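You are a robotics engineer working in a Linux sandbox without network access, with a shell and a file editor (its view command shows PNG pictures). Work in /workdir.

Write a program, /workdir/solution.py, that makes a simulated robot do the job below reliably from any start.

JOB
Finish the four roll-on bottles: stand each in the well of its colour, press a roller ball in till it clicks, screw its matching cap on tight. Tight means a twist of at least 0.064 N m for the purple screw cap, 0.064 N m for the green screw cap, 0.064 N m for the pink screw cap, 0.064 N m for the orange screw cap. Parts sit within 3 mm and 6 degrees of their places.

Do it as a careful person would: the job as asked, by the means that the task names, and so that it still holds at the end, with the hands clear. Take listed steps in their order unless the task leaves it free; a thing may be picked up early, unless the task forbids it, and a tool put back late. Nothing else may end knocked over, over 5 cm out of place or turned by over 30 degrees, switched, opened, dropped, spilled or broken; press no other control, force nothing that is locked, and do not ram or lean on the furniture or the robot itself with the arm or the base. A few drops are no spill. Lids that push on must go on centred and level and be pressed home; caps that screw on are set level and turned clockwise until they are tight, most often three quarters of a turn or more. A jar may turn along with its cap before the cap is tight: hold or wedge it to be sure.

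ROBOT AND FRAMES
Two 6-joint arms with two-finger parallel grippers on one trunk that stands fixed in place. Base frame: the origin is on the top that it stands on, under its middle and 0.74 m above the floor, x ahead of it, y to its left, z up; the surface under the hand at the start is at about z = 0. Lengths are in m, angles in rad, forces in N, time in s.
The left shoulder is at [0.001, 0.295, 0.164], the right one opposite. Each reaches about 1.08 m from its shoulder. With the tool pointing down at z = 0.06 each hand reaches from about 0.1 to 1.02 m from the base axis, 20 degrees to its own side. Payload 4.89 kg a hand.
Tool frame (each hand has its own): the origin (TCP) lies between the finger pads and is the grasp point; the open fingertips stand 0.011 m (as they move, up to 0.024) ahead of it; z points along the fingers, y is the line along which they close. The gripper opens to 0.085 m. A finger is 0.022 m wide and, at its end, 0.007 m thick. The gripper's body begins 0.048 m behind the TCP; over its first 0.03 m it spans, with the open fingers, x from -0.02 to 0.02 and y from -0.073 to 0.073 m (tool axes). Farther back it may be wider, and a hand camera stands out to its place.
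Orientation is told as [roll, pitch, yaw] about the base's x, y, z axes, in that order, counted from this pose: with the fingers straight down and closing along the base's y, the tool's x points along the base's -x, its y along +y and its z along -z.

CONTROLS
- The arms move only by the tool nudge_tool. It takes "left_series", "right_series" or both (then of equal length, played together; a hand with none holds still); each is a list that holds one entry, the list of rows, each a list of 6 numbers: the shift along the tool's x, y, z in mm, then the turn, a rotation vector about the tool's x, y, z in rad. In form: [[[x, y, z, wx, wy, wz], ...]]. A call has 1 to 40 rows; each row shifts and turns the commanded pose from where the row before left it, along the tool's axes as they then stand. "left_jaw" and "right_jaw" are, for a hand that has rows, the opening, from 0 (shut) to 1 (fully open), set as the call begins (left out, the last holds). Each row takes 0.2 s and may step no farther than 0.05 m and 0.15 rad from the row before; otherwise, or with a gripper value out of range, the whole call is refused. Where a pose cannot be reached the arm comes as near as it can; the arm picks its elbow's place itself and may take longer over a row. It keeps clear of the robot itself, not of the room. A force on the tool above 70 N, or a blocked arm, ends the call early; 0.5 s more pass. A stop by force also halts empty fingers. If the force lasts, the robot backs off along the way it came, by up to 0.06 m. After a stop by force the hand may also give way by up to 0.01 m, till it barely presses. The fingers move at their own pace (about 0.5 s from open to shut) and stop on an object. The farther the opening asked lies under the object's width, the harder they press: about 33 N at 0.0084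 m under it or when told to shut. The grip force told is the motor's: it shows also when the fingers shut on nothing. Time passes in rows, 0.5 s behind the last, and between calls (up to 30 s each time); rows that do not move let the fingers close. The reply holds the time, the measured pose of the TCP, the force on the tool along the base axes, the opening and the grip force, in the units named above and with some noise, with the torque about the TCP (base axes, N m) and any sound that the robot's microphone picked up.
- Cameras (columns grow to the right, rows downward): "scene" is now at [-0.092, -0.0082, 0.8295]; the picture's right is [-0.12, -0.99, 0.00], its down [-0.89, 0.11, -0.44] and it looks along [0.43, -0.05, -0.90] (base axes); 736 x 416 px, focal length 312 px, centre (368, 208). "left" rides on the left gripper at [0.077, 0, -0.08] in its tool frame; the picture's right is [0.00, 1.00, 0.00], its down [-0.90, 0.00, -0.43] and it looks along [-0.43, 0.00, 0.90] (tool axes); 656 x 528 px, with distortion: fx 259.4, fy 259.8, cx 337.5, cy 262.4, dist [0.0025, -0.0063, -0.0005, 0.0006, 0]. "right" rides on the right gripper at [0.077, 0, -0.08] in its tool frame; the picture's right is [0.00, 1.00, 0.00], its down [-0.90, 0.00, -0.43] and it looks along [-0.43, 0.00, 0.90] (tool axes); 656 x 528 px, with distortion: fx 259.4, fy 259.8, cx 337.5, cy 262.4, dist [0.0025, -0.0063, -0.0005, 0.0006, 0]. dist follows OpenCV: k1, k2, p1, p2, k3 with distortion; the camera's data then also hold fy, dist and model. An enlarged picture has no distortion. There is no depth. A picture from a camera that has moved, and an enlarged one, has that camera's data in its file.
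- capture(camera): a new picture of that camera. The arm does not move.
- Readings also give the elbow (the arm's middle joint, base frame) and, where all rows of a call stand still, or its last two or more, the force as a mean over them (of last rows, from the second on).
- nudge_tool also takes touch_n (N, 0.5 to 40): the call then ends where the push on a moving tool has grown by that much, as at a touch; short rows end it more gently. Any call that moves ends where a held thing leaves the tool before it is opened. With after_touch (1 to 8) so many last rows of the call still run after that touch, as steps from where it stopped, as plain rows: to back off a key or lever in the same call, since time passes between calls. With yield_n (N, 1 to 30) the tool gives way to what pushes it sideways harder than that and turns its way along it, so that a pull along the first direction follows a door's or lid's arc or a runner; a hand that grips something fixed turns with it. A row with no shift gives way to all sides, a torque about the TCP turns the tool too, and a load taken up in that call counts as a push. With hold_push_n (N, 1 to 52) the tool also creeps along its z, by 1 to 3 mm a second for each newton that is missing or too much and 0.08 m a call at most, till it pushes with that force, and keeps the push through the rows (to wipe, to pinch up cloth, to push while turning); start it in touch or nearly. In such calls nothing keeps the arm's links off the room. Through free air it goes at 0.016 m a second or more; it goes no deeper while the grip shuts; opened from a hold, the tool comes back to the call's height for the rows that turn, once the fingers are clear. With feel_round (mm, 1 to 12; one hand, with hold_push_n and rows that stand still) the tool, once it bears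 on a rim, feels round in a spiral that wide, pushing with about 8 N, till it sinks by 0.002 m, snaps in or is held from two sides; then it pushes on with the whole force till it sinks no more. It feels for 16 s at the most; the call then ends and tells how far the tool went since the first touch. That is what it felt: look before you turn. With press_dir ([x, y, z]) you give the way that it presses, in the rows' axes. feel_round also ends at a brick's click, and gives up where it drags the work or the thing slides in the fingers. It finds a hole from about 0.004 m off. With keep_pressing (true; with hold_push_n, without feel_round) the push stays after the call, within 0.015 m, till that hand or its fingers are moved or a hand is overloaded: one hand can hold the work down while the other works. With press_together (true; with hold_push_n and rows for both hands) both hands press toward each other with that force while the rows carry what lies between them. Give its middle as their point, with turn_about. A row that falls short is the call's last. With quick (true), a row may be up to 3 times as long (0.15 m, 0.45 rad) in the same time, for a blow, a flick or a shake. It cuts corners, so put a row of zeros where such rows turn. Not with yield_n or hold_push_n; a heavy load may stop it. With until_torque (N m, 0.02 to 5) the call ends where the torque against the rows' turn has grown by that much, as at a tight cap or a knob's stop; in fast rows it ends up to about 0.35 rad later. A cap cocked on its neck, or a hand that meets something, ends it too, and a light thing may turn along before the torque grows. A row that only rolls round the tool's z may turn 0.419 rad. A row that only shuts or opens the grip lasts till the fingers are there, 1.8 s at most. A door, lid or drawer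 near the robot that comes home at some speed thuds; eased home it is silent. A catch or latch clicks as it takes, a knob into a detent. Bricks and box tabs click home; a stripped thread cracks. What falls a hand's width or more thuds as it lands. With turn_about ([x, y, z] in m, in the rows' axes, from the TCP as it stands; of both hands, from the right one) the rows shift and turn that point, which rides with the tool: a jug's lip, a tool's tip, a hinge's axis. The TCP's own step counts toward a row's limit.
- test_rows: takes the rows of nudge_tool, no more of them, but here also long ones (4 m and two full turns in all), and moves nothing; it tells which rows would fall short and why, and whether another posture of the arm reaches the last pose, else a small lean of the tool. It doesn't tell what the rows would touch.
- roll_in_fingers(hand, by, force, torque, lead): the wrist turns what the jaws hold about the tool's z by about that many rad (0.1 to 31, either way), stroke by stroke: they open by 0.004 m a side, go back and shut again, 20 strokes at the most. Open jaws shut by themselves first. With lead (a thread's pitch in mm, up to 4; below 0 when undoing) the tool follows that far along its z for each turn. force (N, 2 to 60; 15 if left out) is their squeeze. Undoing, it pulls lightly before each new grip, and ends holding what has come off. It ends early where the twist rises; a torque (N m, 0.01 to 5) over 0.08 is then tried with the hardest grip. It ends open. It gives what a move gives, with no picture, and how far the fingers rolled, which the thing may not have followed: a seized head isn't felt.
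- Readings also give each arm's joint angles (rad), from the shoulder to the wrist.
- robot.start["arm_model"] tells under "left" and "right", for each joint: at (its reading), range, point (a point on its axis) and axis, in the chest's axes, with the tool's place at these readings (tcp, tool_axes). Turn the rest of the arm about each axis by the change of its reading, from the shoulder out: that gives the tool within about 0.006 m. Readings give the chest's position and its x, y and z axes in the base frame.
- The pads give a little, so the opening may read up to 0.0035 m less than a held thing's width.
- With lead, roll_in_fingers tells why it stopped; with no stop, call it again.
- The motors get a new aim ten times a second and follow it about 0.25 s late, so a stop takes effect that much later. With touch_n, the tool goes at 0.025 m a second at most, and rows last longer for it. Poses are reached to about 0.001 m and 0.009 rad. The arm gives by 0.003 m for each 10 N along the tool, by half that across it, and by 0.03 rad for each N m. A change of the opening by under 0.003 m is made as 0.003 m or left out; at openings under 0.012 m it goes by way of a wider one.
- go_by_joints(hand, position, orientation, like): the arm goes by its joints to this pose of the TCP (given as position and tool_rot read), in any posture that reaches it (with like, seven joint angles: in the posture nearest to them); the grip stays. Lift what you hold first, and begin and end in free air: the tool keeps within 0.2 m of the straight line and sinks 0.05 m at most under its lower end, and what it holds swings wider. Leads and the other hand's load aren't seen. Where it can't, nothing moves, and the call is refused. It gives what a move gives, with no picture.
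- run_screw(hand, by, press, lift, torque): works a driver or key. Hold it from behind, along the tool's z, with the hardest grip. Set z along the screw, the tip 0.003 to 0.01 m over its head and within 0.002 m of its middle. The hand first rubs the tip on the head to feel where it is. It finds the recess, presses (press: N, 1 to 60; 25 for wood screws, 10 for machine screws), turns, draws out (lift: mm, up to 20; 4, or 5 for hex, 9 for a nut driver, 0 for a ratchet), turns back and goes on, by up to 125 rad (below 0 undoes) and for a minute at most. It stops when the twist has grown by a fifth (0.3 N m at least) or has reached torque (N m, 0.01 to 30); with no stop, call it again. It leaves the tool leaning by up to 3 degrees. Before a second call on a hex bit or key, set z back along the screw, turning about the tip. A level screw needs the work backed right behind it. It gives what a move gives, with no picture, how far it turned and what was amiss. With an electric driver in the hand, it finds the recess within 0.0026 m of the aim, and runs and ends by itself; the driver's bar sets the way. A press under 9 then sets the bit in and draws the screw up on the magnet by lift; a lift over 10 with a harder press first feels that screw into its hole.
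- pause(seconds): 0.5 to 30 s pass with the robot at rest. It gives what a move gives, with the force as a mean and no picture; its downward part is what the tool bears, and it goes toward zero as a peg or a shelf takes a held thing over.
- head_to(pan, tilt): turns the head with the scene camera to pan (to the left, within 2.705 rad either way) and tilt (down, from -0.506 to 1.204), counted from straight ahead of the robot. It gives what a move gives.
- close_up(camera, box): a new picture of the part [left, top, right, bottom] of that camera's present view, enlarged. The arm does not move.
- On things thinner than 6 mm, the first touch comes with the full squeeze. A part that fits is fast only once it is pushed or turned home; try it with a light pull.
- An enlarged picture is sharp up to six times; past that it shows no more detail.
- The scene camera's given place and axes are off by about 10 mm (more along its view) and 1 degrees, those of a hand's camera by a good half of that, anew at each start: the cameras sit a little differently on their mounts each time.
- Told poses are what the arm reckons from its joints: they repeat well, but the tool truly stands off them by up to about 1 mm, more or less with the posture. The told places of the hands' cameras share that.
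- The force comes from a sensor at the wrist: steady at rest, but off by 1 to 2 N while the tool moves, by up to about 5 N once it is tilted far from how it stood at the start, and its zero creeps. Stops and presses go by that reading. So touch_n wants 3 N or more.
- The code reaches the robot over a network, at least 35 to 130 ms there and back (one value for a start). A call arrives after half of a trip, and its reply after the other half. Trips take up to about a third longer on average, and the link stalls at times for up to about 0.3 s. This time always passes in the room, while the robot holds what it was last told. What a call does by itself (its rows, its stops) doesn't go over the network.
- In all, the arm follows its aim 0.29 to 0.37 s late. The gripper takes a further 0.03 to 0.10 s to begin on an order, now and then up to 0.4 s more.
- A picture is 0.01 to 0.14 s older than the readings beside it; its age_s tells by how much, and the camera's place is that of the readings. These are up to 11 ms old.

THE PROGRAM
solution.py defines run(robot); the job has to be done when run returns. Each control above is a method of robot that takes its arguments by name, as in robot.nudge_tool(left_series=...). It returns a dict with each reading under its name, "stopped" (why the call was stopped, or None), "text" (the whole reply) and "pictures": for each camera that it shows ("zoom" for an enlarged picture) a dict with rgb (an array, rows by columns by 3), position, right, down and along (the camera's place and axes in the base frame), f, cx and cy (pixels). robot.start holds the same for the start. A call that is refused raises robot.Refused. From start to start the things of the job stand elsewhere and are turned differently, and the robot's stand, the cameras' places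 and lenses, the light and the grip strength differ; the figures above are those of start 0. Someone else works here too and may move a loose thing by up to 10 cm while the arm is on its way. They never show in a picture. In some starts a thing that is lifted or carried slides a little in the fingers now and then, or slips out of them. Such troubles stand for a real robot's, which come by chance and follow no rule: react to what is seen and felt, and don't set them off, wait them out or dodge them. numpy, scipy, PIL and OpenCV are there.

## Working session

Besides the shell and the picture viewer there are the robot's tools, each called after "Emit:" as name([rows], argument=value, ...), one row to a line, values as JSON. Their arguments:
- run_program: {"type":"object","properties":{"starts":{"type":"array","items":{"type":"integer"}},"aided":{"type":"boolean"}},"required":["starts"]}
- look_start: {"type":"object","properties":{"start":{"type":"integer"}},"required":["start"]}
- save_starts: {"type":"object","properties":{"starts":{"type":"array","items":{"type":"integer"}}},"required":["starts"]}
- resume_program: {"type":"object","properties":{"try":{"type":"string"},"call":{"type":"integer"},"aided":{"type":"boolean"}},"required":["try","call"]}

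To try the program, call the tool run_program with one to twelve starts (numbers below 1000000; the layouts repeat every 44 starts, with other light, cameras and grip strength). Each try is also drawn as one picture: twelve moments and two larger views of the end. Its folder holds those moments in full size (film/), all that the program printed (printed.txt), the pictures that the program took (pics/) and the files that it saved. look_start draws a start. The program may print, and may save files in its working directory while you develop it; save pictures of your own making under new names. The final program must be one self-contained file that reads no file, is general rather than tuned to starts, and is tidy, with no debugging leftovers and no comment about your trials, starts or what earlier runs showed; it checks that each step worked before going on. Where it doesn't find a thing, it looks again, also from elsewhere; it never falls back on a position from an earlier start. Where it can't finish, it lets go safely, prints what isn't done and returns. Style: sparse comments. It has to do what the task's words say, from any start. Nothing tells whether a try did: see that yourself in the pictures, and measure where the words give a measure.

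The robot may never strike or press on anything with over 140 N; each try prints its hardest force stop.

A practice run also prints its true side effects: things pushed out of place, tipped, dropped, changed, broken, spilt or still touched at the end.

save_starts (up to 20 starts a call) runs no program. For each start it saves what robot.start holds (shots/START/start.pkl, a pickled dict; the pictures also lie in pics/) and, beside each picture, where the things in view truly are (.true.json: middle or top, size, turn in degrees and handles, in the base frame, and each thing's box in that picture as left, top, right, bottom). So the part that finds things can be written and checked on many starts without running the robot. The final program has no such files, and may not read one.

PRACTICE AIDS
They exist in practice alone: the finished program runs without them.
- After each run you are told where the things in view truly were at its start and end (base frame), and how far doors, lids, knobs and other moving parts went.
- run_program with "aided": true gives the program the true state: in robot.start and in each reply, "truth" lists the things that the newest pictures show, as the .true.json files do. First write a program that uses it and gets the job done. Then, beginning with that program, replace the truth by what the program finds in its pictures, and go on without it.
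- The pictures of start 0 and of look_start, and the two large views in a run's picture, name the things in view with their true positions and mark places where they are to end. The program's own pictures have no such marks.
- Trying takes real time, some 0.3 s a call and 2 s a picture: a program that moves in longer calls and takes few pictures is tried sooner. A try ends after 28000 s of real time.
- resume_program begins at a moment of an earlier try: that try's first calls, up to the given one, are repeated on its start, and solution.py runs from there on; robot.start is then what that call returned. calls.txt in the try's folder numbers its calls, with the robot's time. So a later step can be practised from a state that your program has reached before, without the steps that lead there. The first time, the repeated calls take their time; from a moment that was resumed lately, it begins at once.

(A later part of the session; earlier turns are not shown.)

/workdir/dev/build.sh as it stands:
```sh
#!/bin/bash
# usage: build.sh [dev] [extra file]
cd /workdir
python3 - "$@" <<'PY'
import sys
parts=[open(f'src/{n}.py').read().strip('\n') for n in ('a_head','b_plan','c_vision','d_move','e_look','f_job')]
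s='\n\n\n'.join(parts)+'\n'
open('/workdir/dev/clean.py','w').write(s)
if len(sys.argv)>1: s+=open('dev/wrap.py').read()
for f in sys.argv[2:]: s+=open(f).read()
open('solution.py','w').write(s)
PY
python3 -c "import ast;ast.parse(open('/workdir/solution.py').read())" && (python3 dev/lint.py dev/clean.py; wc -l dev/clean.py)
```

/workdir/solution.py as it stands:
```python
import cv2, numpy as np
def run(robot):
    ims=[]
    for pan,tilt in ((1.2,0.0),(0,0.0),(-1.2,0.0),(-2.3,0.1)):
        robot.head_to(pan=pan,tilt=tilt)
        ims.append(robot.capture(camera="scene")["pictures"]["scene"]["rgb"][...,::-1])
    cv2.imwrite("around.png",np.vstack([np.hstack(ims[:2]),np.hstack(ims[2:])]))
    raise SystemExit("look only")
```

```bash
cd /workdir && cat src/f_job.py
```

```text
# ---------------------------------------------------------------- the job

SEATED = {"bottle": 0.0595, "ball": 0.098, "cap": 0.098}       # height of each part's middle once it is fitted
HOVER = {"bottle": 0.062, "ball": 0.05, "cap": 0.064}
REGRIP = {"bottle": 0.022, "ball": 0.0265, "cap": 0.023}       # the tool's height over that to take it in its seat
TOUCH = {"bottle": 9, "ball": 6, "cap": 4}
HIGHEST_TOUCH = {"bottle": 0.016, "ball": 0.008, "cap": 0.03}  # any higher, and it has met a rim
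CAP_TRAVEL = 0.006
THREAD_LEAD = 0.00045                                          # m per rad
TIGHT_TWIST = 0.14                                             # well over the 0.064 N m that is asked


def clockwise(start, tool):
    return (start.yaw - tool.yaw + 0.1) % (2 * np.pi) - 0.1


@dataclass
class Plan:
    grasp: Grasp
    purpose: str
    cost: float


class Job(Eyes):
    def __init__(self, robot):
        super().__init__(robot)
        self.grip_width = 0.0
        self.failed_grasps = []
        self.set_down = []

    def run(self):
        self.find_block()
        for hand in SIDE:
            self.measure_block(hand)
        self.measure_leaflet()
        for index, socket in enumerate(SOCKETS):
            self.things["ball", index] = Thing("ball", index, self.site @ flat_pose(*socket, 0))
        for _ in range(3):
            self.survey()
            for kind in SEATED:
                for key in sorted(product([kind], range(4)), key=self.urgency):
                    self.bring_home(key)

    def survey(self):
        """Looks afresh for the bottles and caps that are still loose."""
        loose = [key for key in product(("bottle", "cap"), range(4)) if key not in self.fitted]
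        self.things = {key: thing for key, thing in self.things.items() if key not in loose}
        self.failed_grasps = []
        if loose:
            self.search(loose)

    def is_due(self, key):
        before = list(SEATED)[:list(SEATED).index(key[0])]
        return key not in self.fitted and all((kind, key[1]) in self.fitted for kind in before)

    def urgency(self, key):
        """Standing things go first: they are the likeliest to be in the way."""
        return key not in self.things or self.things[key].attitude != "upright", key

    def bring_home(self, key):
        setbacks = 0
        for _ in range(14):
            if not self.is_due(key):
                return
            try:
                if self.advance(self.locate(key)):
                    self.fitted.add(key)
            except Trouble as trouble:
                print(f"{Thing(*key, None).name}: {trouble}")
                carriers = [hand for hand in SIDE if self.load[hand]]
                self.empty_hands()
                setbacks += 1
                if isinstance(trouble, Misfit) and setbacks % 2 == 0:
                    with suppress(Trouble):
                        self.measure_block(carriers[0])
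                        if key[0] != "bottle":
                            self.confirm_bottle(carriers[0], key[1])
                if isinstance(trouble, Missing) or setbacks > 6:
                    return

    def advance(self, thing):
        """Fits a standing thing, or else stands it up or moves it to a better place. True once it is fitted."""
        plan, thing = self.reach_for(thing)
        hand = plan.grasp.hand
        with self.trying(plan.grasp):
            self.pick(plan.grasp, thing)
            if plan.purpose == "seat":
                {"bottle": self.stand_bottle, "ball": self.press_ball, "cap": self.screw_cap}[thing.kind](hand)
            else:
                self.put_down(hand, plan.purpose)
        return plan.purpose == "seat"

    def withdraw(self):
        self.empty_hands()
        for hand in SIDE if self.site else ():
            rise = 0.2 - self.commanded[hand].p[2]
            with suppress(Trouble):
                route = rise > 0 and self.route(hand, self.commanded[hand].moved(rise * UP))
                if route:
                    self.travel(hand, route)

    # ------------------------------------------------------------ choosing a grasp

    def seat_pose(self, hand, kind, index):
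        if kind == "bottle":
            return self.block[hand] @ flat_pose(WELL_X[index], 0, SEATED[kind], 0)
        bottle = self.things["bottle", index].pose
        return flat_pose(*bottle.p[:2], SEATED[kind], bottle.yaw)

    def obstacles_at_seat(self, hand, thing):
        below = [(kind, thing.index) for kind in SEATED if (kind, thing.index) in self.fitted]
        return self.obstacles(hand, below + [thing.key])

    def seat_tools(self, hand, load, start):
        """Tool poses that hold the load in its seat, with their costs, the best first."""
        count = 4 if load.kind == "bottle" else 12
        seat = self.seat_pose(hand, load.kind, load.index)
        tools = [seat @ Pose(np.zeros(3), R) @ load.pose.inverse() for R in turn("z", np.arange(count) * 2 * np.pi / count)]
        gaps, q = stroke_clearance(hand, tools, GRIP_WIDTH[load.kind] + 0.012, self.obstacles_at_seat(hand, load))
        costs = awkwardness(hand, q) + 0.3 * np.abs(q - joints_at(hand, [start])).max(-1) + 250 * np.maximum(0.008 - gaps, 0)
        return sorted([(cost, tool) for cost, tool, gap in zip(costs, tools, gaps) if gap > 0.0015], key=lambda pair: pair[0])

    @contextmanager
    def trying(self, grasp):
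        try:
            yield
        except Trouble:
            self.failed_grasps.append(grasp)
            raise

    def failures(self, grasp):
        gaps = [apart(grasp.tool, other.tool) for other in self.failed_grasps if other.hand == grasp.hand]
        return sum(distance < 0.012 and angle < 0.1 for distance, angle in gaps)

    def choose(self, thing):
        """The best way to take a thing, whichever hand it needs."""
        for purpose in ("seat" if thing.attitude == "upright" else "tip", "shift"):
            plans = []
            for hand in SIDE:
                obstacles = self.obstacles(hand, [thing.key])
                grasps = [grasp for grasp in find_grasps(hand, thing, purpose, obstacles) if self.failures(grasp) < 2]
                for grasp in grasps:
                    distance, angle = apart(self.commanded[hand], grasp.tool.backed(APPROACH))
                    is_here = distance < 0.012 and angle < 0.2
                    grasp.cost += 1.5 * distance + 0.15 * angle - 1.5 * is_here + 3 * self.failures(grasp)
                for grasp in sorted(grasps, key=lambda grasp: grasp.cost)[:6]:
                    if purpose == "seat":
                        ends = self.seat_tools(hand, replace(thing, pose=grasp.tool.inverse() @ thing.pose), grasp.tool)
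                    else:
                        ends = find_rests(grasp, thing, purpose, self.site, obstacles)
                    if ends:
                        plans.append(Plan(grasp, purpose, grasp.cost + 0.3 * ends[0][0]))
                        break
            if plans:
                return min(plans, key=lambda plan: plan.cost)
        raise Missing("neither hand can get at it")

    def reach_for(self, thing):
        """Brings a hand in front of the thing, and goes by what it sees from there."""
        looked_from = None
        for count in range(14):
            plan = self.choose(thing)
            hand, hover = plan.grasp.hand, plan.grasp.tool.backed(APPROACH)
            distance, angle = apart(self.commanded[hand], hover)
            if looked_from == hand and distance < 0.012 and angle < 0.2:
                if self.is_in_reach(hand, [hover, plan.grasp.tool, plan.grasp.tool.moved(LIFT * UP)]):
                    self.glide(hand, hover, plan.grasp.opening)
                    return plan, thing
                self.failed_grasps += [plan.grasp] * 2
                continue
            try:
                self.go(hand, hover, plan.grasp.opening, then=[plan.grasp.tool])
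            except NoWay:
                self.failed_grasps += [plan.grasp] * 2
                continue
            with self.trying(plan.grasp):
                self.scan(hand, thing.pose.p, 0.13)
                seen, looked_from = self.check(hand, self.things[thing.key]), hand
            if count < 3 or seen.attitude != thing.attitude or apart(seen.pose, thing.pose)[0] > 0.004:
                thing = seen
            if not thing.ends_known:
                thing, looked_from = self.locate(thing.key), None
        raise Trouble("no way to it was found")

    # ------------------------------------------------------------ taking and leaving

    def feel(self, hand, poses, force):
        """Follows the poses slowly; True if the hand met something first."""
        stopped = self.follow(hand, poses, touch_n=force)
        self.check_grip(hand)
        return bool(stopped)

    def descend(self, hand, goal, force):
        near = goal.moved(0.022 * UP)
        return self.feel(hand, straight(self.commanded[hand], near, 0.005) + straight(near, goal, 0.002), force)

    def back_away(self, hand, opening):
        self.set_jaws(hand, opening)
        self.glide(hand, self.commanded[hand].backed(APPROACH), step=0.015)

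    def check_grip(self, hand):
        if self.load[hand] and not self.is_holding(hand):
            raise Trouble("it slipped in the fingers")

    def is_holding(self, hand, excess=0.0028):
        return -0.0038 < self.width(hand) - self.grip_width < excess

    def close_on(self, hand, tool, opening, excess=0.0028):
        """Moves in to the tool pose and grips, or else backs away."""
        touched = self.feel(hand, straight(self.commanded[hand], tool, 0.005), 7)
        arrived = apart(self.measured(hand), tool)[0] < 0.004
        if arrived:
            if touched:
                self.follow(hand, [self.commanded[hand].moved(MM * UP)])
            self.set_jaws(hand, 0.0)
        if not arrived or not self.is_holding(hand, excess):
            self.set_jaws(hand, opening)
            self.glide(hand, tool.backed(APPROACH), step=0.015)
            raise Trouble("the fingers did not close round it")
        self.opening[hand] = self.width(hand)

    def pick(self, grasp, thing):
        hand, self.grip_width = grasp.hand, GRIP_WIDTH[thing.kind]
        excess = grasp.width - self.grip_width + 0.0028
        self.close_on(hand, grasp.tool, grasp.opening, excess)
        if thing.askew:                             # the squeeze has righted it; let go, it drops into its socket
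            self.set_jaws(hand, self.grip_width + 0.005, rows=4)
            self.close_on(hand, grasp.tool, grasp.opening, excess)
        self.grip_width = self.width(hand)
        held = Pose(self.measured(hand).to_local(thing.pose.p) * [1, 0, 1], self.commanded[hand].R.T @ thing.pose.R)
        self.load[hand] = replace(self.things.pop(thing.key), pose=held)
        self.glide(hand, self.commanded[hand].moved(LIFT * UP), step=0.015)
        self.check_grip(hand)

    def unload(self, hand):
        """Notes the load as a thing that rests where it is now."""
        load, self.load[hand] = self.load[hand], None
        thing = self.things[load.key] = replace(load, pose=self.measured(hand) @ load.pose)
        self.last_place[load.key] = thing.pose.p
        return thing

    def let_go(self, hand):
        if self.unload(hand).attitude == "lying":
            self.set_jaws(hand, self.grip_width + 0.003, rows=8)       # the fingers keep it from rolling off
        self.back_away(hand, self.grip_width + 0.013)

    def put_down(self, hand, purpose):
        load, tool = self.load[hand], self.commanded[hand]
        grasp = Grasp(hand, tool, self.grip_width, self.grip_width, 0)
        rests = find_rests(grasp, replace(load, pose=tool @ load.pose), purpose, self.site, self.obstacles(hand))

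        def repeats(thing):
            return sum(earlier.key == thing.key and apart(earlier.pose, thing.pose)[0] < 0.07 for earlier in self.set_down)

        def next_cost(thing):
            following = "seat" if thing.attitude == "upright" else "tip"
            return min([grasp.cost + 3 * self.failures(grasp) for other in SIDE
                        for grasp in find_grasps(other, thing, following, self.obstacles(other))[:3]], default=20)

        rests = sorted([(cost + 2 * repeats(thing), rest, thing) for cost, rest, thing in rests], key=lambda rest: rest[0])
        for _, rest, thing in sorted(rests[:48:3], key=lambda rest: rest[0] + next_cost(rest[2])):
            try:
                self.go(hand, rest.moved(0.05 * UP), then=[rest])
            except NoWay:
                continue
            self.set_down.append(thing)
            self.descend(hand, rest.moved(-0.008 * UP), 4)
            return self.let_go(hand)
        raise Trouble("there is no room to set it down")

    def empty_hands(self):
        """Sets down what a hand still holds, or notes where it was lost."""
        for hand in SIDE:
            for attempt in range(3):
                if self.load[hand] and self.width(hand) > 0.004:
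                    self.grip_width = self.width(hand)
                    with suppress(Trouble):
                        if attempt < 2:
                            self.put_down(hand, "shift")
                        else:
                            self.feel(hand, straight(self.commanded[hand], self.commanded[hand].moved(-0.3 * UP), 0.004), 4)
                            self.let_go(hand)
            if self.load[hand]:
                del self.things[self.unload(hand).key]
                self.set_jaws(hand, 0.05)

    # ------------------------------------------------------------ fitting

    def see_bottle(self, hand, index):
        """Measures a bottle in its well, where it has about a millimetre of play; False if it is not seen there."""
        well = self.seat_pose(hand, "bottle", index)
        bottle, share = refine(self.look(hand, around(well.p + 0.01 * UP, 0.025)), Thing("bottle", index, well),
                               BLOCK_TOP - SEATED["bottle"] + 0.004)
        distance, angle = apart(bottle.pose, well)
        if share < 0.55 or distance > 0.003 or angle > 0.12:
            return False
        self.things[bottle.key] = replace(bottle, pose=well.moved((bottle.pose.p - well.p) * MM / max(distance, MM)))
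        return True

    def confirm_bottle(self, hand, index):
        facing = self.site.yaw + np.pi / 2
        for yaw in (facing, facing + 0.6 * SIDE[hand], facing - 0.6 * SIDE[hand]):
            if self.see_bottle(hand, index):
                return
            self.take_view(hand, self.seat_pose(hand, "bottle", index).p, [yaw], (0.2, 0.25), (0.55,))
        if not self.see_bottle(hand, index):
            self.fitted.discard(("bottle", index))
            del self.things["bottle", index]
            raise Trouble("the bottle does not stand in its well")

    def line_up(self, hand, suits):
        load = self.load[hand]
        for tool in [tool for _, tool in self.seat_tools(hand, load, self.commanded[hand]) if suits(tool)][:4]:
            with suppress(NoWay):
                self.go(hand, tool.moved(HOVER[load.kind] * UP), then=[tool])
                self.check_grip(hand)
                return
        raise Trouble("there is no way to its well")

    def seated_tool(self, hand, load):
        """Where the tool, turned as it is, holds the load in its seat."""
        R = self.commanded[hand].R
        return Pose(self.seat_pose(hand, load.kind, load.index).p - R @ load.pose.p, R)

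    def set_in(self, hand, suits=lambda tool: True):
        """Carries the load to its seat and lowers it till it bears."""
        load = self.load[hand]
        try:
            self.line_up(hand, suits)
            if load.kind != "bottle":
                self.see_bottle(hand, load.index)
            is_in = self.probe(hand, self.seated_tool(hand, load), load.kind)
        except Trouble:
            if self.is_holding(hand) or np.linalg.norm((self.measured(hand).p - self.seated_tool(hand, load).p)[:2]) > 0.008:
                raise
            return self.retake(hand)
        if not is_in:
            self.glide(hand, self.seated_tool(hand, load).moved(HOVER[load.kind] * UP), step=0.015)
            raise Misfit("it did not go into its seat")

    def probe(self, hand, tool, kind):
        """Lowers the load, and tries a little aside wherever it meets a rim; True once it bears in its seat."""
        for nudge in sorted(product((0, 1.2, -1.2), (0, 1.2, -1.2), [0]), key=np.linalg.norm):
            aim = tool.moved(self.site.R @ nudge * MM)
            if any(nudge):
                self.glide(hand, aim.moved((self.measured(hand).p[2] - aim.p[2] + 0.007) * UP), step=0.004)
            if not self.descend(hand, aim.moved(-0.007 * UP), TOUCH[kind]):
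                return False
            if self.measured(hand).p[2] - aim.p[2] < HIGHEST_TOUCH[kind]:
                return True
        return False

    def retake(self, hand):
        """A load that slipped out right above its seat may well have landed in it."""
        lost = self.things.pop(self.unload(hand).key)
        seat = self.seat_pose(hand, lost.kind, lost.index)
        tool = Pose(seat.p + REGRIP[lost.kind] * UP, self.commanded[hand].R)
        self.set_jaws(hand, self.grip_width + 0.017)
        self.close_on(hand, tool, self.grip_width + 0.017, excess=0.012)
        self.load[hand] = replace(lost, pose=tool.inverse() @ seat)
        self.check_grip(hand)

    def stand_bottle(self, hand):
        index = self.load[hand].index
        self.set_in(hand)
        self.let_go(hand)
        self.confirm_bottle(hand, index)

    def press_ball(self, hand):
        self.heard = ""
        self.set_in(hand)
        resting = self.commanded[hand]
        for depth in np.arange(9, 28, 3.5) * MM:            # the arm gives way, so depth turns into force
            if "snap" in self.heard or self.reading[hand + "_force"][2] > 47:
                break
            pressed = resting.moved(-depth * UP)
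            self.follow(hand, straight(self.commanded[hand], pressed, 0.002) + [pressed] * 2)
        self.glide(hand, resting, step=0.004)
        if "snap" not in self.heard:
            self.glide(hand, resting.moved(HOVER["ball"] * UP), step=0.015)
            raise Misfit("it did not click")
        self.let_go(hand)

    def longest_stroke(self, hand, cap, centre):
        """The pose at which the hand's longest free clockwise turn about the cap begins, and its length."""
        poses = [Pose(centre, tool_rotation(-k * np.pi / 32)) for k in range(128)]
        runs = [0]
        for gap in clearance(hand, joints_at(hand, poses), hand_spheres(0.036), self.obstacles_at_seat(hand, cap))[::-1]:
            runs.append(runs[-1] + 1 if gap > 0.004 else 0)
        return poses[np.argmax(runs[:0:-1])], (max(runs) - 1) * np.pi / 32

    def roll(self, hand, angle, step, lead=0.0, rest=0, **options):
        count = max(1, int(np.ceil(abs(angle) / step)))
        poses = [self.commanded[hand] @ Pose(lead * share * UP, turn("z", share))
                 for share in np.arange(1, count + 1) / count * angle]
        return self.follow(hand, poses + poses[-1:] * rest, **options)

    def regrip(self, hand, start, angle):
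        """Takes the cap anew, with the wrist that many rad clockwise from the pose start."""
        self.set_jaws(hand, 0.036)
        now = clockwise(start, self.commanded[hand])
        self.glide(hand, start @ flat_pose(0, 0, 0, now))
        self.roll(hand, angle - now, 0.4)
        self.set_jaws(hand, 0.0)
        if not self.is_holding(hand):
            self.back_away(hand, 0.036)
            raise Trouble("it is not on the bottle's neck")

    def nip_up(self, hand):
        for _ in range(7):
            self.roll(hand, 0.07, 0.1, rest=3)
            if self.reading[hand + "_ft_torque"][2] > TIGHT_TWIST:
                return True
        return False

    def run_down(self, hand, start, length):
        """Turns the cap stroke by stroke; True if it has gone down its thread and is tight."""
        sunk = 0.0
        for _ in range(int(np.ceil(24 / length))):
            self.regrip(hand, start.moved(-min(sunk, 0.003) * UP), 0.0)
            height = self.measured(hand).p[2]
            is_tight = self.roll(hand, length, 0.25, THREAD_LEAD, until_torque=0.12) and self.nip_up(hand)
            sunk += height - self.measured(hand).p[2]
            if is_tight:
                return sunk > CAP_TRAVEL / 2
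        return False

    def screw_cap(self, hand):
        index = self.load[hand].index
        start, length = self.longest_stroke(hand, self.load[hand], self.seat_pose(hand, "cap", index).p + REGRIP["cap"] * UP)
        length -= 0.5
        self.park(OTHER[hand], [start @ flat_pose(0, 0, 0, angle) for angle in np.linspace(0, length, 6)])
        self.set_in(hand, lambda tool: 0 < clockwise(start, tool) < length)
        seat = self.seat_pose(hand, "cap", index)
        self.unload(hand).pose = seat
        start = Pose(seat.p + REGRIP["cap"] * UP, start.R)
        for attempt in range(3):
            for _ in range(int(np.ceil(15 / length)) if attempt else 0):
                self.regrip(hand, start, length)
                self.roll(hand, -length, 0.25, THREAD_LEAD / 2)
            if self.run_down(hand, start, length):
                return self.back_away(hand, 0.036)
        self.back_away(hand, 0.036)
        raise Missing("it does not run down its thread")


def run(robot):
    job = Job(robot)
    try:
        job.run()
    except Trouble as trouble:
        print(trouble)
    job.withdraw()
    steps = {"bottle": "stand in its well", "ball": "have its roller ball clicked in", "cap": "have its cap on tight"}
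    for index, kind in product(range(4), steps):
        if (kind, index) not in job.fitted:
            print(f"Not done: the {COLOURS[index]} bottle does not {steps[kind]}.")
```

```bash
cd /workdir && cat src/c_vision.py && cat dev/wrap.py && dev/build.sh dev
```

```text
# ---------------------------------------------------------------- pictures

def ramp(x, middle, width):
    return np.clip(0.5 + (x - middle) / width, 0, 1)


@dataclass
class Picture:
    rgb: np.ndarray
    pose: Pose
    f: float
    centre: np.ndarray

    def pixels(self, local):
        return self.centre + self.f * local[..., :2] / np.maximum(local[..., 2:], 0.01)

    def project(self, points):
        return self.pixels(self.pose.to_local(points))

    def on_level(self, pixel, z):
        ray = self.pose.R @ np.r_[(pixel - self.centre) / self.f, 1]
        return self.pose.p + ray * (z - self.pose.p[2]) / min(ray[2], -0.01)

    def scale_at(self, point):
        return self.f / max(self.pose.to_local(point)[2], 0.01)

    def shows(self, pixels, border=1):
        return ((pixels > border) & (pixels < np.array(self.rgb.shape[1::-1]) - 1 - border)).all(-1)

    @cached_property
    def smooth(self):
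        return cv2.GaussianBlur(self.rgb.astype(np.float32) + 2, (0, 0), 1.0)

    @staticmethod
    def surroundings(channel):
        coarse = cv2.resize(np.minimum(channel, 255).astype(np.uint8), None, fx=0.1, fy=0.1, interpolation=cv2.INTER_AREA)
        return cv2.resize(np.float32(cv2.medianBlur(coarse, 31)), channel.shape[::-1])

    @staticmethod
    def novelty(red, blue):
        """How seldom each pixel's colour occurs in a ring round the picture's middle, from 0 to 1."""
        cells = tuple(np.clip(40 * channel + 80, 0, 159).astype(int) for channel in (red, blue))
        rows, columns = np.indices(red.shape)
        ring = np.abs(np.hypot(rows - rows.mean(), columns - columns.mean()) / len(red) - 0.28) < 0.04
        counts = np.bincount((160 * cells[0] + cells[1])[ring], minlength=160 ** 2).reshape(160, 160)
        return ramp(-np.log10(cv2.GaussianBlur(counts / ring.sum(), (0, 0), 1.0) + 1e-9), 3.2, 0.8)[cells]

    @cached_property
    def tints(self):
        """For each shade, how much each pixel looks like it, from 0 to 1."""
        hue, saturation, value = cv2.split(cv2.cvtColor(self.smooth, cv2.COLOR_RGB2HSV))
        light = value / self.surroundings(value)
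        red, blue = (np.log(self.smooth[..., k] / self.smooth[..., 1]) for k in (0, 2))

        def within(low, high):
            return ramp((high - low) / 2 - np.abs((hue - (low + high) / 2 + 180) % 360 - 180), 0, 8)

        # Shaded faces are lit warmly by the table, so a dark purple has the hue of a bright pink.
        rosy = ramp(red + blue, 0.46, 0.16) * ramp(blue, -0.16, 0.15) * ramp(red, 0.07, 0.1)
        bluish = ramp(blue - 0.4 * red - 0.2 * np.log(light), 0.23, 0.12)
        tints = {"purple": rosy * bluish * ramp(light, 0.2, 0.25),
                 "pink": rosy * (1 - bluish) * ramp(light, 0.45, 0.25),
                 "green": within(68, 158) * ramp(saturation, 0.24, 0.16) * ramp(light, 0.15, 0.25),
                 "orange": within(17, 48) * ramp(saturation + 0.12 * np.log2(light), 0.7, 0.2) * ramp(light, 0.35, 0.25)}
        tints["glass"] = within(335, 394) * ramp(saturation, 0.2, 0.2) * ramp(-light, -0.7, 0.3) * (1 - tints["pink"])
        pale = np.log(self.smooth.min(-1) / self.surroundings(self.smooth.min(-1)))
        tints["white"], tints["dull white"] = ramp(pale, 0.45, 1.0), ramp(pale, 0.2, 1.2)

        # Gloss and shade wash a cap's colour out; a faint cast counts too if the background lacks it.
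        unclaimed = self.novelty(red, blue) * ramp(np.hypot(red, blue), 0.3, 0.15) * (1 - sum(tints[c] for c in COLOURS)).clip(0)
        for colour, cast in zip(COLOURS, np.radians([72, 235, 20, 308])):
            faint = unclaimed * ramp(np.cos(np.arctan2(blue, red) - cast), 0.86, 0.08)
            tints[colour + " cap"] = tints[colour] + np.float32(0.75 * faint)
        return tints

    def blobs(self, shade, z, known=()):
        """Middle pixel, place on the level z and area there of each patch of a shade outside the known bodies."""
        mask = cv2.morphologyEx((self.tints[shade] > 0.5).astype(np.uint8), cv2.MORPH_CLOSE, np.ones((3, 3)))
        for corners in known:
            cv2.fillConvexPoly(mask, cv2.convexHull(self.project(corners).round().astype(np.int32)), 0)
        found = []
        for contour in cv2.findContours(mask, cv2.RETR_EXTERNAL, cv2.CHAIN_APPROX_SIMPLE)[0]:
            moments = cv2.moments(cv2.convexHull(contour))
            if moments["m00"] > 6:
                pixel = np.array([moments["m10"], moments["m01"]]) / moments["m00"]
                place = self.on_level(pixel, z)
                found.append((pixel, place, moments["m00"] / self.scale_at(place) ** 2))
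        return found


def sample(image, pixels):
    grid = pixels.reshape(len(pixels), -1, 2).astype(np.float32)
    values = cv2.remap(image, grid, None, cv2.INTER_LINEAR, borderMode=cv2.BORDER_REPLICATE)
    return values.reshape(pixels.shape[:-1] + image.shape[2:])


def cuboid(x, y, z):
    return np.array(list(product(x, y, z)), float) * MM


def rings(radius, *levels):
    return np.concatenate([turn("z", np.arange(32) * np.pi / 16) @ [radius, 0, z] for z in levels]) * MM


BOTTLE_GLASS = [cuboid((-12.3, 12.3), (-12.3, 12.3), (-35.3, 20.3)), rings(8.8, 20, 35.5)]
BOTTLE_LABEL = cuboid([12.6], (-10.3, 10.3), (-22.8, 17.2))
BLOCK_LABELS = [cuboid((-23.1, 23.1), (-8.1, 8.1), [0]) + [x, LABEL_Y, BLOCK_TOP] for x in WELL_X]


def patches(thing, eye):
    """The convex parts of a thing that show from eye: (shade, points in the thing's frame)."""
    if thing.kind == "cap":
        return [(thing.tint, rings(12, -15.5, 15.5))]
    if thing.kind == "ball":
        parts = [rings(7, 8)] if thing.is_plumb else [rings(7, -1, 8), rings(8, -3, -1)]
        parts += [rings(5.6, -11, -3)] if thing.attitude == "lying" else []
        return [(thing.tint, part) for part in parts] + [("glass", np.r_[rings(4.5, 8), rings(2.5, 11.2)])]
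    eye = thing.pose.to_local(eye)
    faces = [R for R in turn("z", np.arange(4) * np.pi / 2) if unit(eye - 0.0125 * R[:, 0]) @ R[:, 0] > 0.1]
    return [("glass", part) for part in BOTTLE_GLASS] + [(thing.shade, BOTTLE_LABEL @ R.T) for R in faces]


def outline(picture, frame, parts, count=56):
    """Points spread along the joint outline of convex parts, with their outward normals in the picture."""
    corners = [picture.pixels(frame.to_world(part)).astype(np.float32) for part in parts]
    points, normals = [], []
    for part, pixels in zip(parts, corners):
        hull = cv2.convexHull(pixels, returnPoints=False)[:, 0]
        ahead = np.roll(hull, -1)
        sides = pixels[ahead] - pixels[hull]
        lengths = np.linalg.norm(sides, axis=1)
        stops = (np.arange(count) + 0.5) / count * lengths.sum()
        k = np.searchsorted(np.cumsum(lengths), stops)
        share = (1 - (np.cumsum(lengths)[k] - stops) / lengths[k])[:, None]
        outward = unit(sides[k, ::-1] * [1, -1])
        others = [cv2.convexHull(other) for other in corners if other is not pixels]
        free = [all(cv2.pointPolygonTest(other, tuple(pixel), False) < 0 for other in others)
                for pixel in pixels[hull[k]] + share * sides[k] + outward]
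        points.append((part[hull[k]] + share * (part[ahead[k]] - part[hull[k]]))[free])
        normals.append(outward[free])
    return np.concatenate(points), np.concatenate(normals)


def find_edges(picture, shade, local, normals, reach):
    """Looks along the normals for where a shade ends: the pixels, which of them are clear, and the scale."""
    pixels, scale = picture.pixels(local), picture.f / max(local[:, 2].mean(), 0.02)
    gap = int(np.clip(0.0012 * scale, 3, 10))
    half = int(2 * max(reach * scale, 2)) + gap
    steps = np.arange(-half, half + 1) / 2
    lines = pixels[:, None] + steps[:, None] * normals[:, None]
    tint, colour = sample(picture.tints[shade], lines), sample(picture.smooth, lines)
    drop = np.maximum(tint[:, :-2 * gap] - tint[:, 2 * gap:], 0)
    response = drop * np.linalg.norm(colour[:, 2:] - colour[:, :-2], axis=-1)[:, gap - 1:1 - gap]
    peak = response.argmax(1)
    near = response ** 4 * (np.abs(np.arange(response.shape[1]) - peak[:, None]) <= 3) + 1e-12
    targets = pixels + (near @ steps[gap:-gap] / near.sum(1))[:, None] * normals
    return targets, (drop[np.arange(len(peak)), peak] > 0.2) & picture.shows(targets, gap), scale


def fit_edges(pictures, parts, place, start, reaches, stiffness, lowest=-1.0):
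    """Adjusts the numbers x till the parts' outlines, from the height lowest up, meet the edges in the pictures.

    place(x) gives the parts' frame as each camera sees it. Also returns the share of the outlines that fit."""
    x = np.array(start, float)
    for reach in reaches:
        found, total = [], 0
        for (k, frame), shade in product(enumerate(place(x)), {shade for shade, _ in parts}):
            points, normals = outline(pictures[k], frame, [part for name, part in parts if name == shade])
            targets, good, scale = find_edges(pictures[k], shade, frame.to_world(points), normals, reach)
            good &= points[:, 2] > lowest
            total += (points[:, 2] > lowest).sum()
            found.append((k, points[good], targets[good], normals[good] / scale / MM))

        def misses(y):
            frames = place(y)
            return np.concatenate([((pictures[k].pixels(frames[k].to_world(points)) - targets) * normals).sum(1)
                                   for k, points, targets, normals in found])

        x = least_squares(lambda y: np.r_[misses(y), (y - start) * stiffness], x, loss="cauchy",
                          f_scale=0.15 * reach / MM, x_scale=1 / np.array(stiffness), max_nfev=15).x
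    return x, (np.abs(misses(x)) < 0.6).sum() / total


# ---------------------------------------------------------------- the block and the leaflet

def find_labels(picture):
    """The pixels of the block's labels, by their colour's index: at least three in a row at the wells' pitch."""
    blobs = [[(pixel, place) for pixel, place, area in picture.blobs(colour, BLOCK_TOP) if 2e-4 < area < 11e-4]
             for colour in COLOURS]
    best = {}
    for first, last in ((0, 3), (0, 2), (1, 3)):
        for (_, a), (_, b) in product(blobs[first], blobs[last]):
            pitch = (b - a) / (last - first)
            if abs(np.linalg.norm(pitch) / 0.056 - 1) < 0.09 and pitch[1] < 0:
                row = {k: pixel for k in range(4) for pixel, place in blobs[k]
                       if np.linalg.norm(place - a - (k - first) * pitch) < 0.005}
                best = max(best, row, key=len)
    return best if len(best) >= 3 else {}


def block_from_labels(picture, labels):
    places = np.array([picture.on_level(pixel, BLOCK_TOP) for pixel in labels.values()])
    (dx, dy), (x, y) = np.polyfit(WELL_X[list(labels)], places[:, :2], 1)
    return flat_pose(x, y, 0, np.arctan2(dy, dx)) @ flat_pose(0, -LABEL_Y, 0, 0)


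def small_motion(x):
    return Pose(x[:3], Rotation.from_rotvec(x[3:]).as_matrix())


def calibrate(pictures, site):
    """The block's pose, the camera's offset from its told pose, and how well both fit the pictures."""
    labels = [find_labels(picture) for picture in pictures]
    stiffness = np.array([10, 10, 1, 30, 30, 30, 15, 15, 15.0])

    def place(x):
        return [(picture.pose @ small_motion(x[3:])).inverse() @ flat_pose(x[0], x[1], 0, x[2]) for picture in pictures]

    def misses(x):
        return np.concatenate([picture.pixels(frame.to_world(BLOCK_LABELS[k].mean(0))) - pixel
                               for picture, frame, row in zip(pictures, place(x), labels) for k, pixel in row.items()]
                              + [(x - start) * stiffness])

    start = np.r_[site.p[:2], site.yaw, np.zeros(6)]
    x = least_squares(misses, start, loss="soft_l1", x_scale=1 / stiffness).x
    x, share = fit_edges(pictures, list(zip(COLOURS, BLOCK_LABELS)), place, x, (0.003, 0.0015, 0.001), stiffness)
    return flat_pose(x[0], x[1], 0, x[2]), small_motion(x[3:]), share


def find_leaflet(picture, site):
    """The middle of the pale sheet's lower edge, and how clearly its edges stand out from the table."""
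    wood = (picture.smooth[..., 0] - picture.smooth[..., 2]) / picture.smooth.sum(-1)
    slope = np.array([0, np.cos(LEAFLET_SLOPE), np.sin(LEAFLET_SLOPE)])
    lower = [([x, 0, 0.002], [0, 0.002, 0]) for x in np.linspace(-0.2, 0.2, 41)]
    sides = [([0.21 * side, 0, 0.002] + up * slope, [-0.002 * side, 0, 0])
             for side in (-1, 1) for up in np.linspace(0.003, 0.06, 12)]
    points, inward = np.array(lower + sides).transpose(1, 0, 2)

    def best_of(*ranges):
        grid = np.array(list(product(*ranges)))
        shift, R = np.c_[grid[:, :2], np.zeros(len(grid))][:, None], turn("z", grid[:, 2]).transpose(0, 2, 1)
        outside, inside = (picture.project(site.to_world((points + sign * inward) @ R + shift)) for sign in (-1, 1))
        contrast = np.clip(sample(wood, outside) - sample(wood, inside), -0.08, 0.08) * picture.shows(outside)
        return grid[contrast.mean(1).argmax()], contrast.mean(1).max() / 0.08

    (_, y, yaw), _ = best_of([0], np.arange(0.16, 0.225, 0.002), np.arange(-0.1, 0.1, 0.008))
    around = np.linspace(-1, 1, 9)
    (x, rise, yaw), _ = best_of(np.arange(-0.16, 0.16, 0.002), y + np.arange(-0.014, 0.015, 0.002), [yaw])
    (x, y, yaw), contrast = best_of(x + 0.003 * around, rise + 0.003 * around, yaw + 0.01 * around)
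    return site @ flat_pose(x, y, 0, yaw), contrast


# ---------------------------------------------------------------- bottles, balls and caps

SURFACES = {BLOCK_TOP: (0, 0, 0.12, 0.04), RACK_TOP: (0.235, 0.09, 0.09, 0.0125),
            BOARD_TOP: (0, 0.02, 0.35, 0.135), 0.0: (0, 0, 9, 9)}


def stances(kind):
    """How a thing may rest: its tilt, the height of its middle, and the level under it or None for the rack's sockets."""
    flat = [(tilt, level + HALF[kind][0 if tilt else 2], level) for tilt, level in product((0, np.pi / 2), SURFACES)]
    return flat + ([(0, SOCKETS[0, 2], None), (0.35, 0.035, None), (0.6, 0.035, None)] if kind == "ball" else [])


def nearest_socket(site, point):
    return min(site.to_world(SOCKETS), key=lambda socket: np.linalg.norm(socket - point))


def may_rest_on(site, eye, point, level, doubt):
    """Whether a thing with its middle there, give or take the doubt, can rest on that level and be seen."""
    if level is None:
        return np.linalg.norm((nearest_socket(site, point) - point)[:2]) < 1.2 * doubt

    def inside(top, z):
        (x, y, _), (mx, my, dx, dy) = site.to_local(point + (eye - point) * max(z - point[2], 0) / eye[2]), SURFACES[top]
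        return min(dx - abs(x - mx), dy - abs(y - my))

    return inside(level, 0) > -doubt and all(max(inside(top, 0) + 0.008, inside(top, top)) < doubt
                                             for top in SURFACES if top > level)


def socketed(site, ball):
    """A standing ball whose head is a little beside a socket leans in it."""
    socket = nearest_socket(site, ball.pose.p)
    x, y, z = ball.pose.to_world(0.008 * UP) - socket
    if 0.003 * ball.is_plumb < np.hypot(x, y) < 0.013 and z > 0.005:
        return replace(ball, pose=flat_pose(*socket, np.arctan2(y, x)), askew=True)
    return replace(ball, pose=flat_pose(*ball.pose.p, 0))


def stencil(picture, thing, shrink, origin):
    """Weights that reward a thing's shades inside its outline and count them against it just outside."""
    canvas = np.zeros((141, 141), np.uint8)
    for shade, points in patches(thing, picture.pose.p):
        pixels = (picture.project(thing.pose.to_world(points)) + 0.5) * shrink - 0.5 - origin
        corners = cv2.convexHull((8 * pixels).round().astype(np.int32))
        cv2.fillConvexPoly(canvas, corners, 1 if shade == "glass" else 2, shift=3)
    rim = (cv2.dilate(canvas, np.ones((7, 7))) > 0) & (canvas == 0)
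    weights = {thing.tint: (canvas == 2) - 0.5 * (canvas == 1) - 0.5 * rim, "glass": 0.5 * (canvas == 1)}
    return weights, (canvas == 2).sum() + 0.5 * (canvas == 1).sum()


def sharpness(picture, thing):
    """How much of a thing's silhouette runs along sharp changes in the picture, from 0 to 1."""
    parts = patches(thing, picture.pose.p)
    points, normals = outline(picture, picture.pose.inverse() @ thing.pose,
                              [part for shade, part in parts if shade == parts[0][0]])
    steps = np.linspace(-1, 1, 7) * max(0.0012 * picture.scale_at(thing.pose.p), 3)
    pixels = picture.project(thing.pose.to_world(points))
    colour = np.log(sample(picture.smooth, pixels[:, None] + steps[:, None] * normals[:, None]) + 12)
    change = np.linalg.norm(colour[:, 2:] - colour[:, :-2], axis=-1)
    return ramp(change.max(1) - change.min(1), 0.15, 0.2).mean()


def recognise(picture, site, index, pixel, kinds, taken=()):
    """The thing of one of these kinds that best explains what is near a pixel, off the taken places; its score up to 1."""
    shrink = min(1.0, 1000 / picture.scale_at(picture.on_level(pixel, 0.03)))
    maps = {shade: np.pad(cv2.resize(tint, None, fx=shrink, fy=shrink, interpolation=cv2.INTER_AREA), 120)
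            for shade, tint in picture.tints.items()}
    origin = (np.clip(pixel, 0, picture.rgb.shape[1::-1]) * shrink).astype(int) - 70

    def match(thing, slack):
        weights, total = stencil(picture, thing, shrink, origin)
        (x, y), size = origin + 120 - slack, 141 + 2 * slack
        response = sum(cv2.matchTemplate(maps[shade][y:y + size, x:x + size], np.float32(weight), cv2.TM_CCORR)
                       for shade, weight in weights.items())
        _, gain, _, spot = cv2.minMaxLoc(response)
        return gain / max(total, 1), (np.array(spot) - slack) / shrink

    results = [(0.0, None)]
    for kind, (tilt, height, level) in [(kind, stance) for kind in kinds for stance in stances(kind)]:
        if not may_rest_on(site, picture.pose.p, picture.on_level(pixel, height), level, 0.014):
            continue

        def resting(yaw, shift=0):
            return Thing(kind, index, Pose(picture.on_level(pixel + shift, height), turn("z", yaw) @ turn("y", tilt)))

        span = (180 if kind == "cap" else 360) if tilt else 90 if kind == "bottle" else 1
        trials = [(*match(resting(yaw), 18), yaw) for yaw in np.radians(np.arange(0, span, 10))]
        guesses = [resting(yaw, shift) for _, shift, yaw in sorted(trials, key=lambda trial: -trial[0])[:5:2]]
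        if guesses[0].attitude == "lying" and kind != "cap":
            guesses = guesses[:1] if kind == "bottle" else guesses
            guesses += [reversed_thing(guess) for guess in guesses]
        for guess in guesses:
            thing, share = refine(picture, guess)
            if any(np.linalg.norm(picture.on_level(picture.project(thing.pose.p), p[2]) - p) < 0.011 for p in taken):
                continue
            foot = thing.pose.to_world(-0.0075 * UP) if level is None else thing.pose.p
            unlikely = sum(0.06 * (not may_rest_on(site, picture.pose.p, foot, level, doubt)) for doubt in (0.003, 0.006, 0.009))
            unlikely += 0.02 * (level != BOARD_TOP and height != SOCKETS[0, 2])
            filled = match(thing, 0)[0] + 0.3 * (kind == "ball")
            results.append((min((filled + 2 * share + 2 * sharpness(picture, thing)) / 5, filled + 0.35) - unlikely, thing))
    score, thing = max(results, key=lambda result: result[0])
    return socketed(site, thing) if thing and (thing.kind, thing.attitude) == ("ball", "upright") else thing, score


def reversed_thing(thing):
    """The same thing end for end, with its coloured part staying in place."""
    shift = {"bottle": 2 * BOTTLE_LABEL[:, 2].mean(), "ball": -0.003, "cap": 0.0}[thing.kind]
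    return replace(thing, pose=thing.pose @ Pose(shift * UP, turn("x", np.pi)))


def refine(picture, thing, lowest=-1.0):
    """Shifts and turns a thing on its surface till it fits its edges; also returns the share that fits."""
    parts = [part for part in patches(thing, picture.pose.p) if part[0] != "glass"]
    if not parts:
        return thing, 0.0

    def pose(x):
        return Pose(thing.pose.p + [x[0], x[1], 0], turn("z", x[2]) @ thing.pose.R)

    x, share = fit_edges([picture], parts, lambda x: [picture.pose.inverse() @ pose(x)], np.zeros(3),
                         (0.004, 0.002, 0.001), [50, 50, 1], lowest)
    return replace(thing, pose=pose(x)), share


def orient_cap(picture, cap):
    """The cap with z toward its closed end, going by the end in view; None if that end shows too little."""
    eye = cap.pose.to_local(picture.pose.p)
    end = np.sign(eye[2])
    value = picture.smooth.max(-1)
    middle, rim = (np.median(sample(value, picture.project(cap.pose.to_world(points))))
                   for points in (np.r_[rings(3, 15.5 * end), rings(6, 15.5 * end)], rings(10.3, 15.5 * end)))
    if unit(eye - end * HALF["cap"][2] * UP)[2] * end < 0.3 or 0.75 < middle / rim < 0.87:
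        return None
    return cap if (middle / rim > 0.8) == (end > 0) else reversed_thing(cap)

import pickle as _pk, time as _time, traceback as _tb
_out = open('log.txt', 'w'); _S = dict(truth=[], t=0, n=0, shot=None); _recs = open('recs.pkl', 'wb')
_IDX = {'lav':0,'pur':0,'min':1,'gre':1,'ros':2,'pin':2,'ora':3}
np.set_printoptions(suppress=True, precision=1, linewidth=200)
def _say(*a): print(f"{_S['t']:6.1f} #{_S['n']}", *a, file=_out, flush=True)
_print = print
def print(*a, **k):
    if 'file' not in k:
        _say('PRINT', *a); _S['prints'] = _S.get('prints', 0) + 1
        _print(f"{_S['t']:.0f}s #{_S['n']}", *a, **k)
        if _S['prints'] >= _LIMIT: raise _Abort()
    else: _print(*a, **k)
class _Abort(BaseException): pass
_LIMIT = 8
class _Robot:
    def __init__(s, r): s._r = r; s.start = r.start; s.Refused = r.Refused
    def __getattr__(s, name):
        def call(**k):
            o = getattr(s._r, name)(**k); _S['n'] += 1; _S['t'] = o.get('t', _S['t'])
            if name == 'close_up': _S['truth'] = o.get('truth', [])
            if name == 'test_rows' and 'fall short' in o['text']: _say('  test_rows', o['text'][:150])
            if name not in ('close_up', 'test_rows'):
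                h = 'left' if 'left_series' in k else 'right'
                extra = [l[:90] for l in o['text'].split('\n') if not l.startswith(('left', 'right', 'chest', 'head', 't:'))]
                opts = {a: b for a, b in k.items() if 'series' not in a}
                if extra or set(opts) - {'left_jaw', 'right_jaw'} or _S.get('loud'):
                    _say('   ', h[0], len(k.get(h + '_series', [[]])[0]), opts, np.array(o[h + '_position']) * 1000, 'F', o[h + '_force'], 'Tz', o[h + '_ft_torque'][2], 'w', o[h + '_width'], extra)
            return o
        return call
def _true(thing):
    c = [t for t in _S['truth'] if (thing.kind == 'ball' and 'ball' in t['name']) or (thing.kind != 'ball' and {'bottle': 'oil b', 'cap': 'screw'}[thing.kind] in t['name'] and _IDX[t['name'][:3]] == thing.index)]
    if not c: return 'no truth'
    t = min(c, key=lambda t: np.linalg.norm(thing.pose.p - t['centre']))
    return f"err {(thing.pose.p - t['centre']) / MM} tilt {t['tilt']}"
def _rec(tag, picture, **k):
    _pk.dump(dict(tag=tag, n=_S['n'], png=cv2.imencode('.png', picture.rgb)[1].tobytes(), pose=(picture.pose.p, picture.pose.R), f=picture.f, centre=picture.centre, truth=_S['truth'], **k), _recs); _recs.flush()
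def _t(thing): return None if thing is None else (thing.kind, thing.index, thing.pose.p, thing.pose.R)
def _patch(owner, name, after=None, before=None):
    old = owner[name] if isinstance(owner, dict) else getattr(owner, name)
    def new(*a, **k):
        if before: before(*a, **k)
        t = _time.process_time(); r = old(*a, **k); _S['dt'] = _time.process_time() - t
        if after: after(r, *a, **k)
        return r
    owner.__setitem__(name, new) if isinstance(owner, dict) else setattr(owner, name, new)
_G = globals()
def _a(r, picture, site, index, pixel, kinds, taken=()):
    _say('  see', r[0] and (r[0].name, 'askew' if r[0].askew else r[0].attitude), round(r[1], 2), _true(r[0]) if r[0] else ''); _rec('see', picture, site=(site.p, site.R), index=index, pixel=pixel, kinds=kinds, thing=_t(r[0]), score=r[1])
_patch(_G, 'recognise', _a)
def _a(r, picture, thing, lowest=-1):
    if lowest > -1: _say('  seated', thing.name, (r[0].pose.p - thing.pose.p) / MM, np.degrees(apart(r[0].pose, thing.pose)[1]).round(1), round(r[1], 2), _true(r[0])); _rec('seated', picture, prior=_t(thing), thing=_t(r[0]), score=r[1])
_patch(_G, 'refine', _a)
def _a(r, pictures, site):
    _say('calibrate', len(pictures), r[0].p / MM, np.degrees(r[0].yaw).round(2), r[1].p / MM, np.degrees(Rotation.from_matrix(r[1].R).as_rotvec()), round(r[2], 2))
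    for p in pictures: _rec('cal', p, site=(site.p, site.R))
_patch(_G, 'calibrate', _a)
def _a(r, picture, site):
    T = [t for t in _S['truth'] if 'leaflet' in t['name']]; e = ''
    if T: e = (flat_pose(*T[0]['centre'][:2], 0, np.radians(T[0]['yaw'])) @ flat_pose(0, -0.0965, 0, 0)).inverse() @ r[0]; e = (e.p / MM, np.degrees(e.yaw).round(1))
    _say('leaflet', round(r[1], 2), e); _rec('leaflet', picture, site=(site.p, site.R))
_patch(_G, 'find_leaflet', _a)
_patch(Eyes, 'look', lambda r, s, camera, points=None: _rec('wide', r, camera=camera, site=s.site and (s.site.p, s.site.R)) if points is None else None)
_patch(Eyes, 'take_view', lambda r, s, hand, target, *a, **k: _say('  view', hand, r, s.site.to_local(target) / MM))
_patch(Job, 'choose', lambda r, s, thing: _say('  plan', thing.name, thing.attitude, r.purpose, r.grasp.hand, 'cost', round(r.cost, 1), 'down', r.grasp.tool.R[2, 2].round(2), 'cpu', round(_S['dt'], 1)))
_patch(Arms, 'route', lambda r, s, hand, goal, *a, **k: _say('  NO ROUTE', hand, goal.p / MM, round(_S['dt'], 1)) if r is None else None)
for _n in ('bring_home', 'put_down', 'stand_bottle', 'press_ball', 'screw_cap', 'search', 'empty_hands'):
    _patch(Job, _n, before=lambda s, *a, _n=_n, **k: _say(_n, *a) if (_n != 'search' or any(key not in s.things for key in a[0])) and (_n != 'bring_home' or s.is_due(a[0])) else None)
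_patch(Job, 'set_in', lambda r, s, hand, *a: _say('  lowered to', round((s.measured(hand).p[2] - s.seated_tool(hand, s.load[hand]).p[2]) / MM, 1)))
def _b(s, hand, poses, opening=None, **k): _S['loud'] = len(poses) > 2 and poses[-1] is poses[-2] and opening is None
_patch(Arms, 'follow', before=_b)
_run = run
def run(robot):
    t = _time.time()
    try: _run(_Robot(robot))
    except _Abort: _print('aborted')
    except Exception: _say(_tb.format_exc()); _print(_tb.format_exc()[-900:])
    _say('END real', round(_time.time() - t)); _print('t', _S['t'], 'calls', _S['n'], 'real', round(_time.time() - t))
longest line 133
1736 dev/clean.py
```

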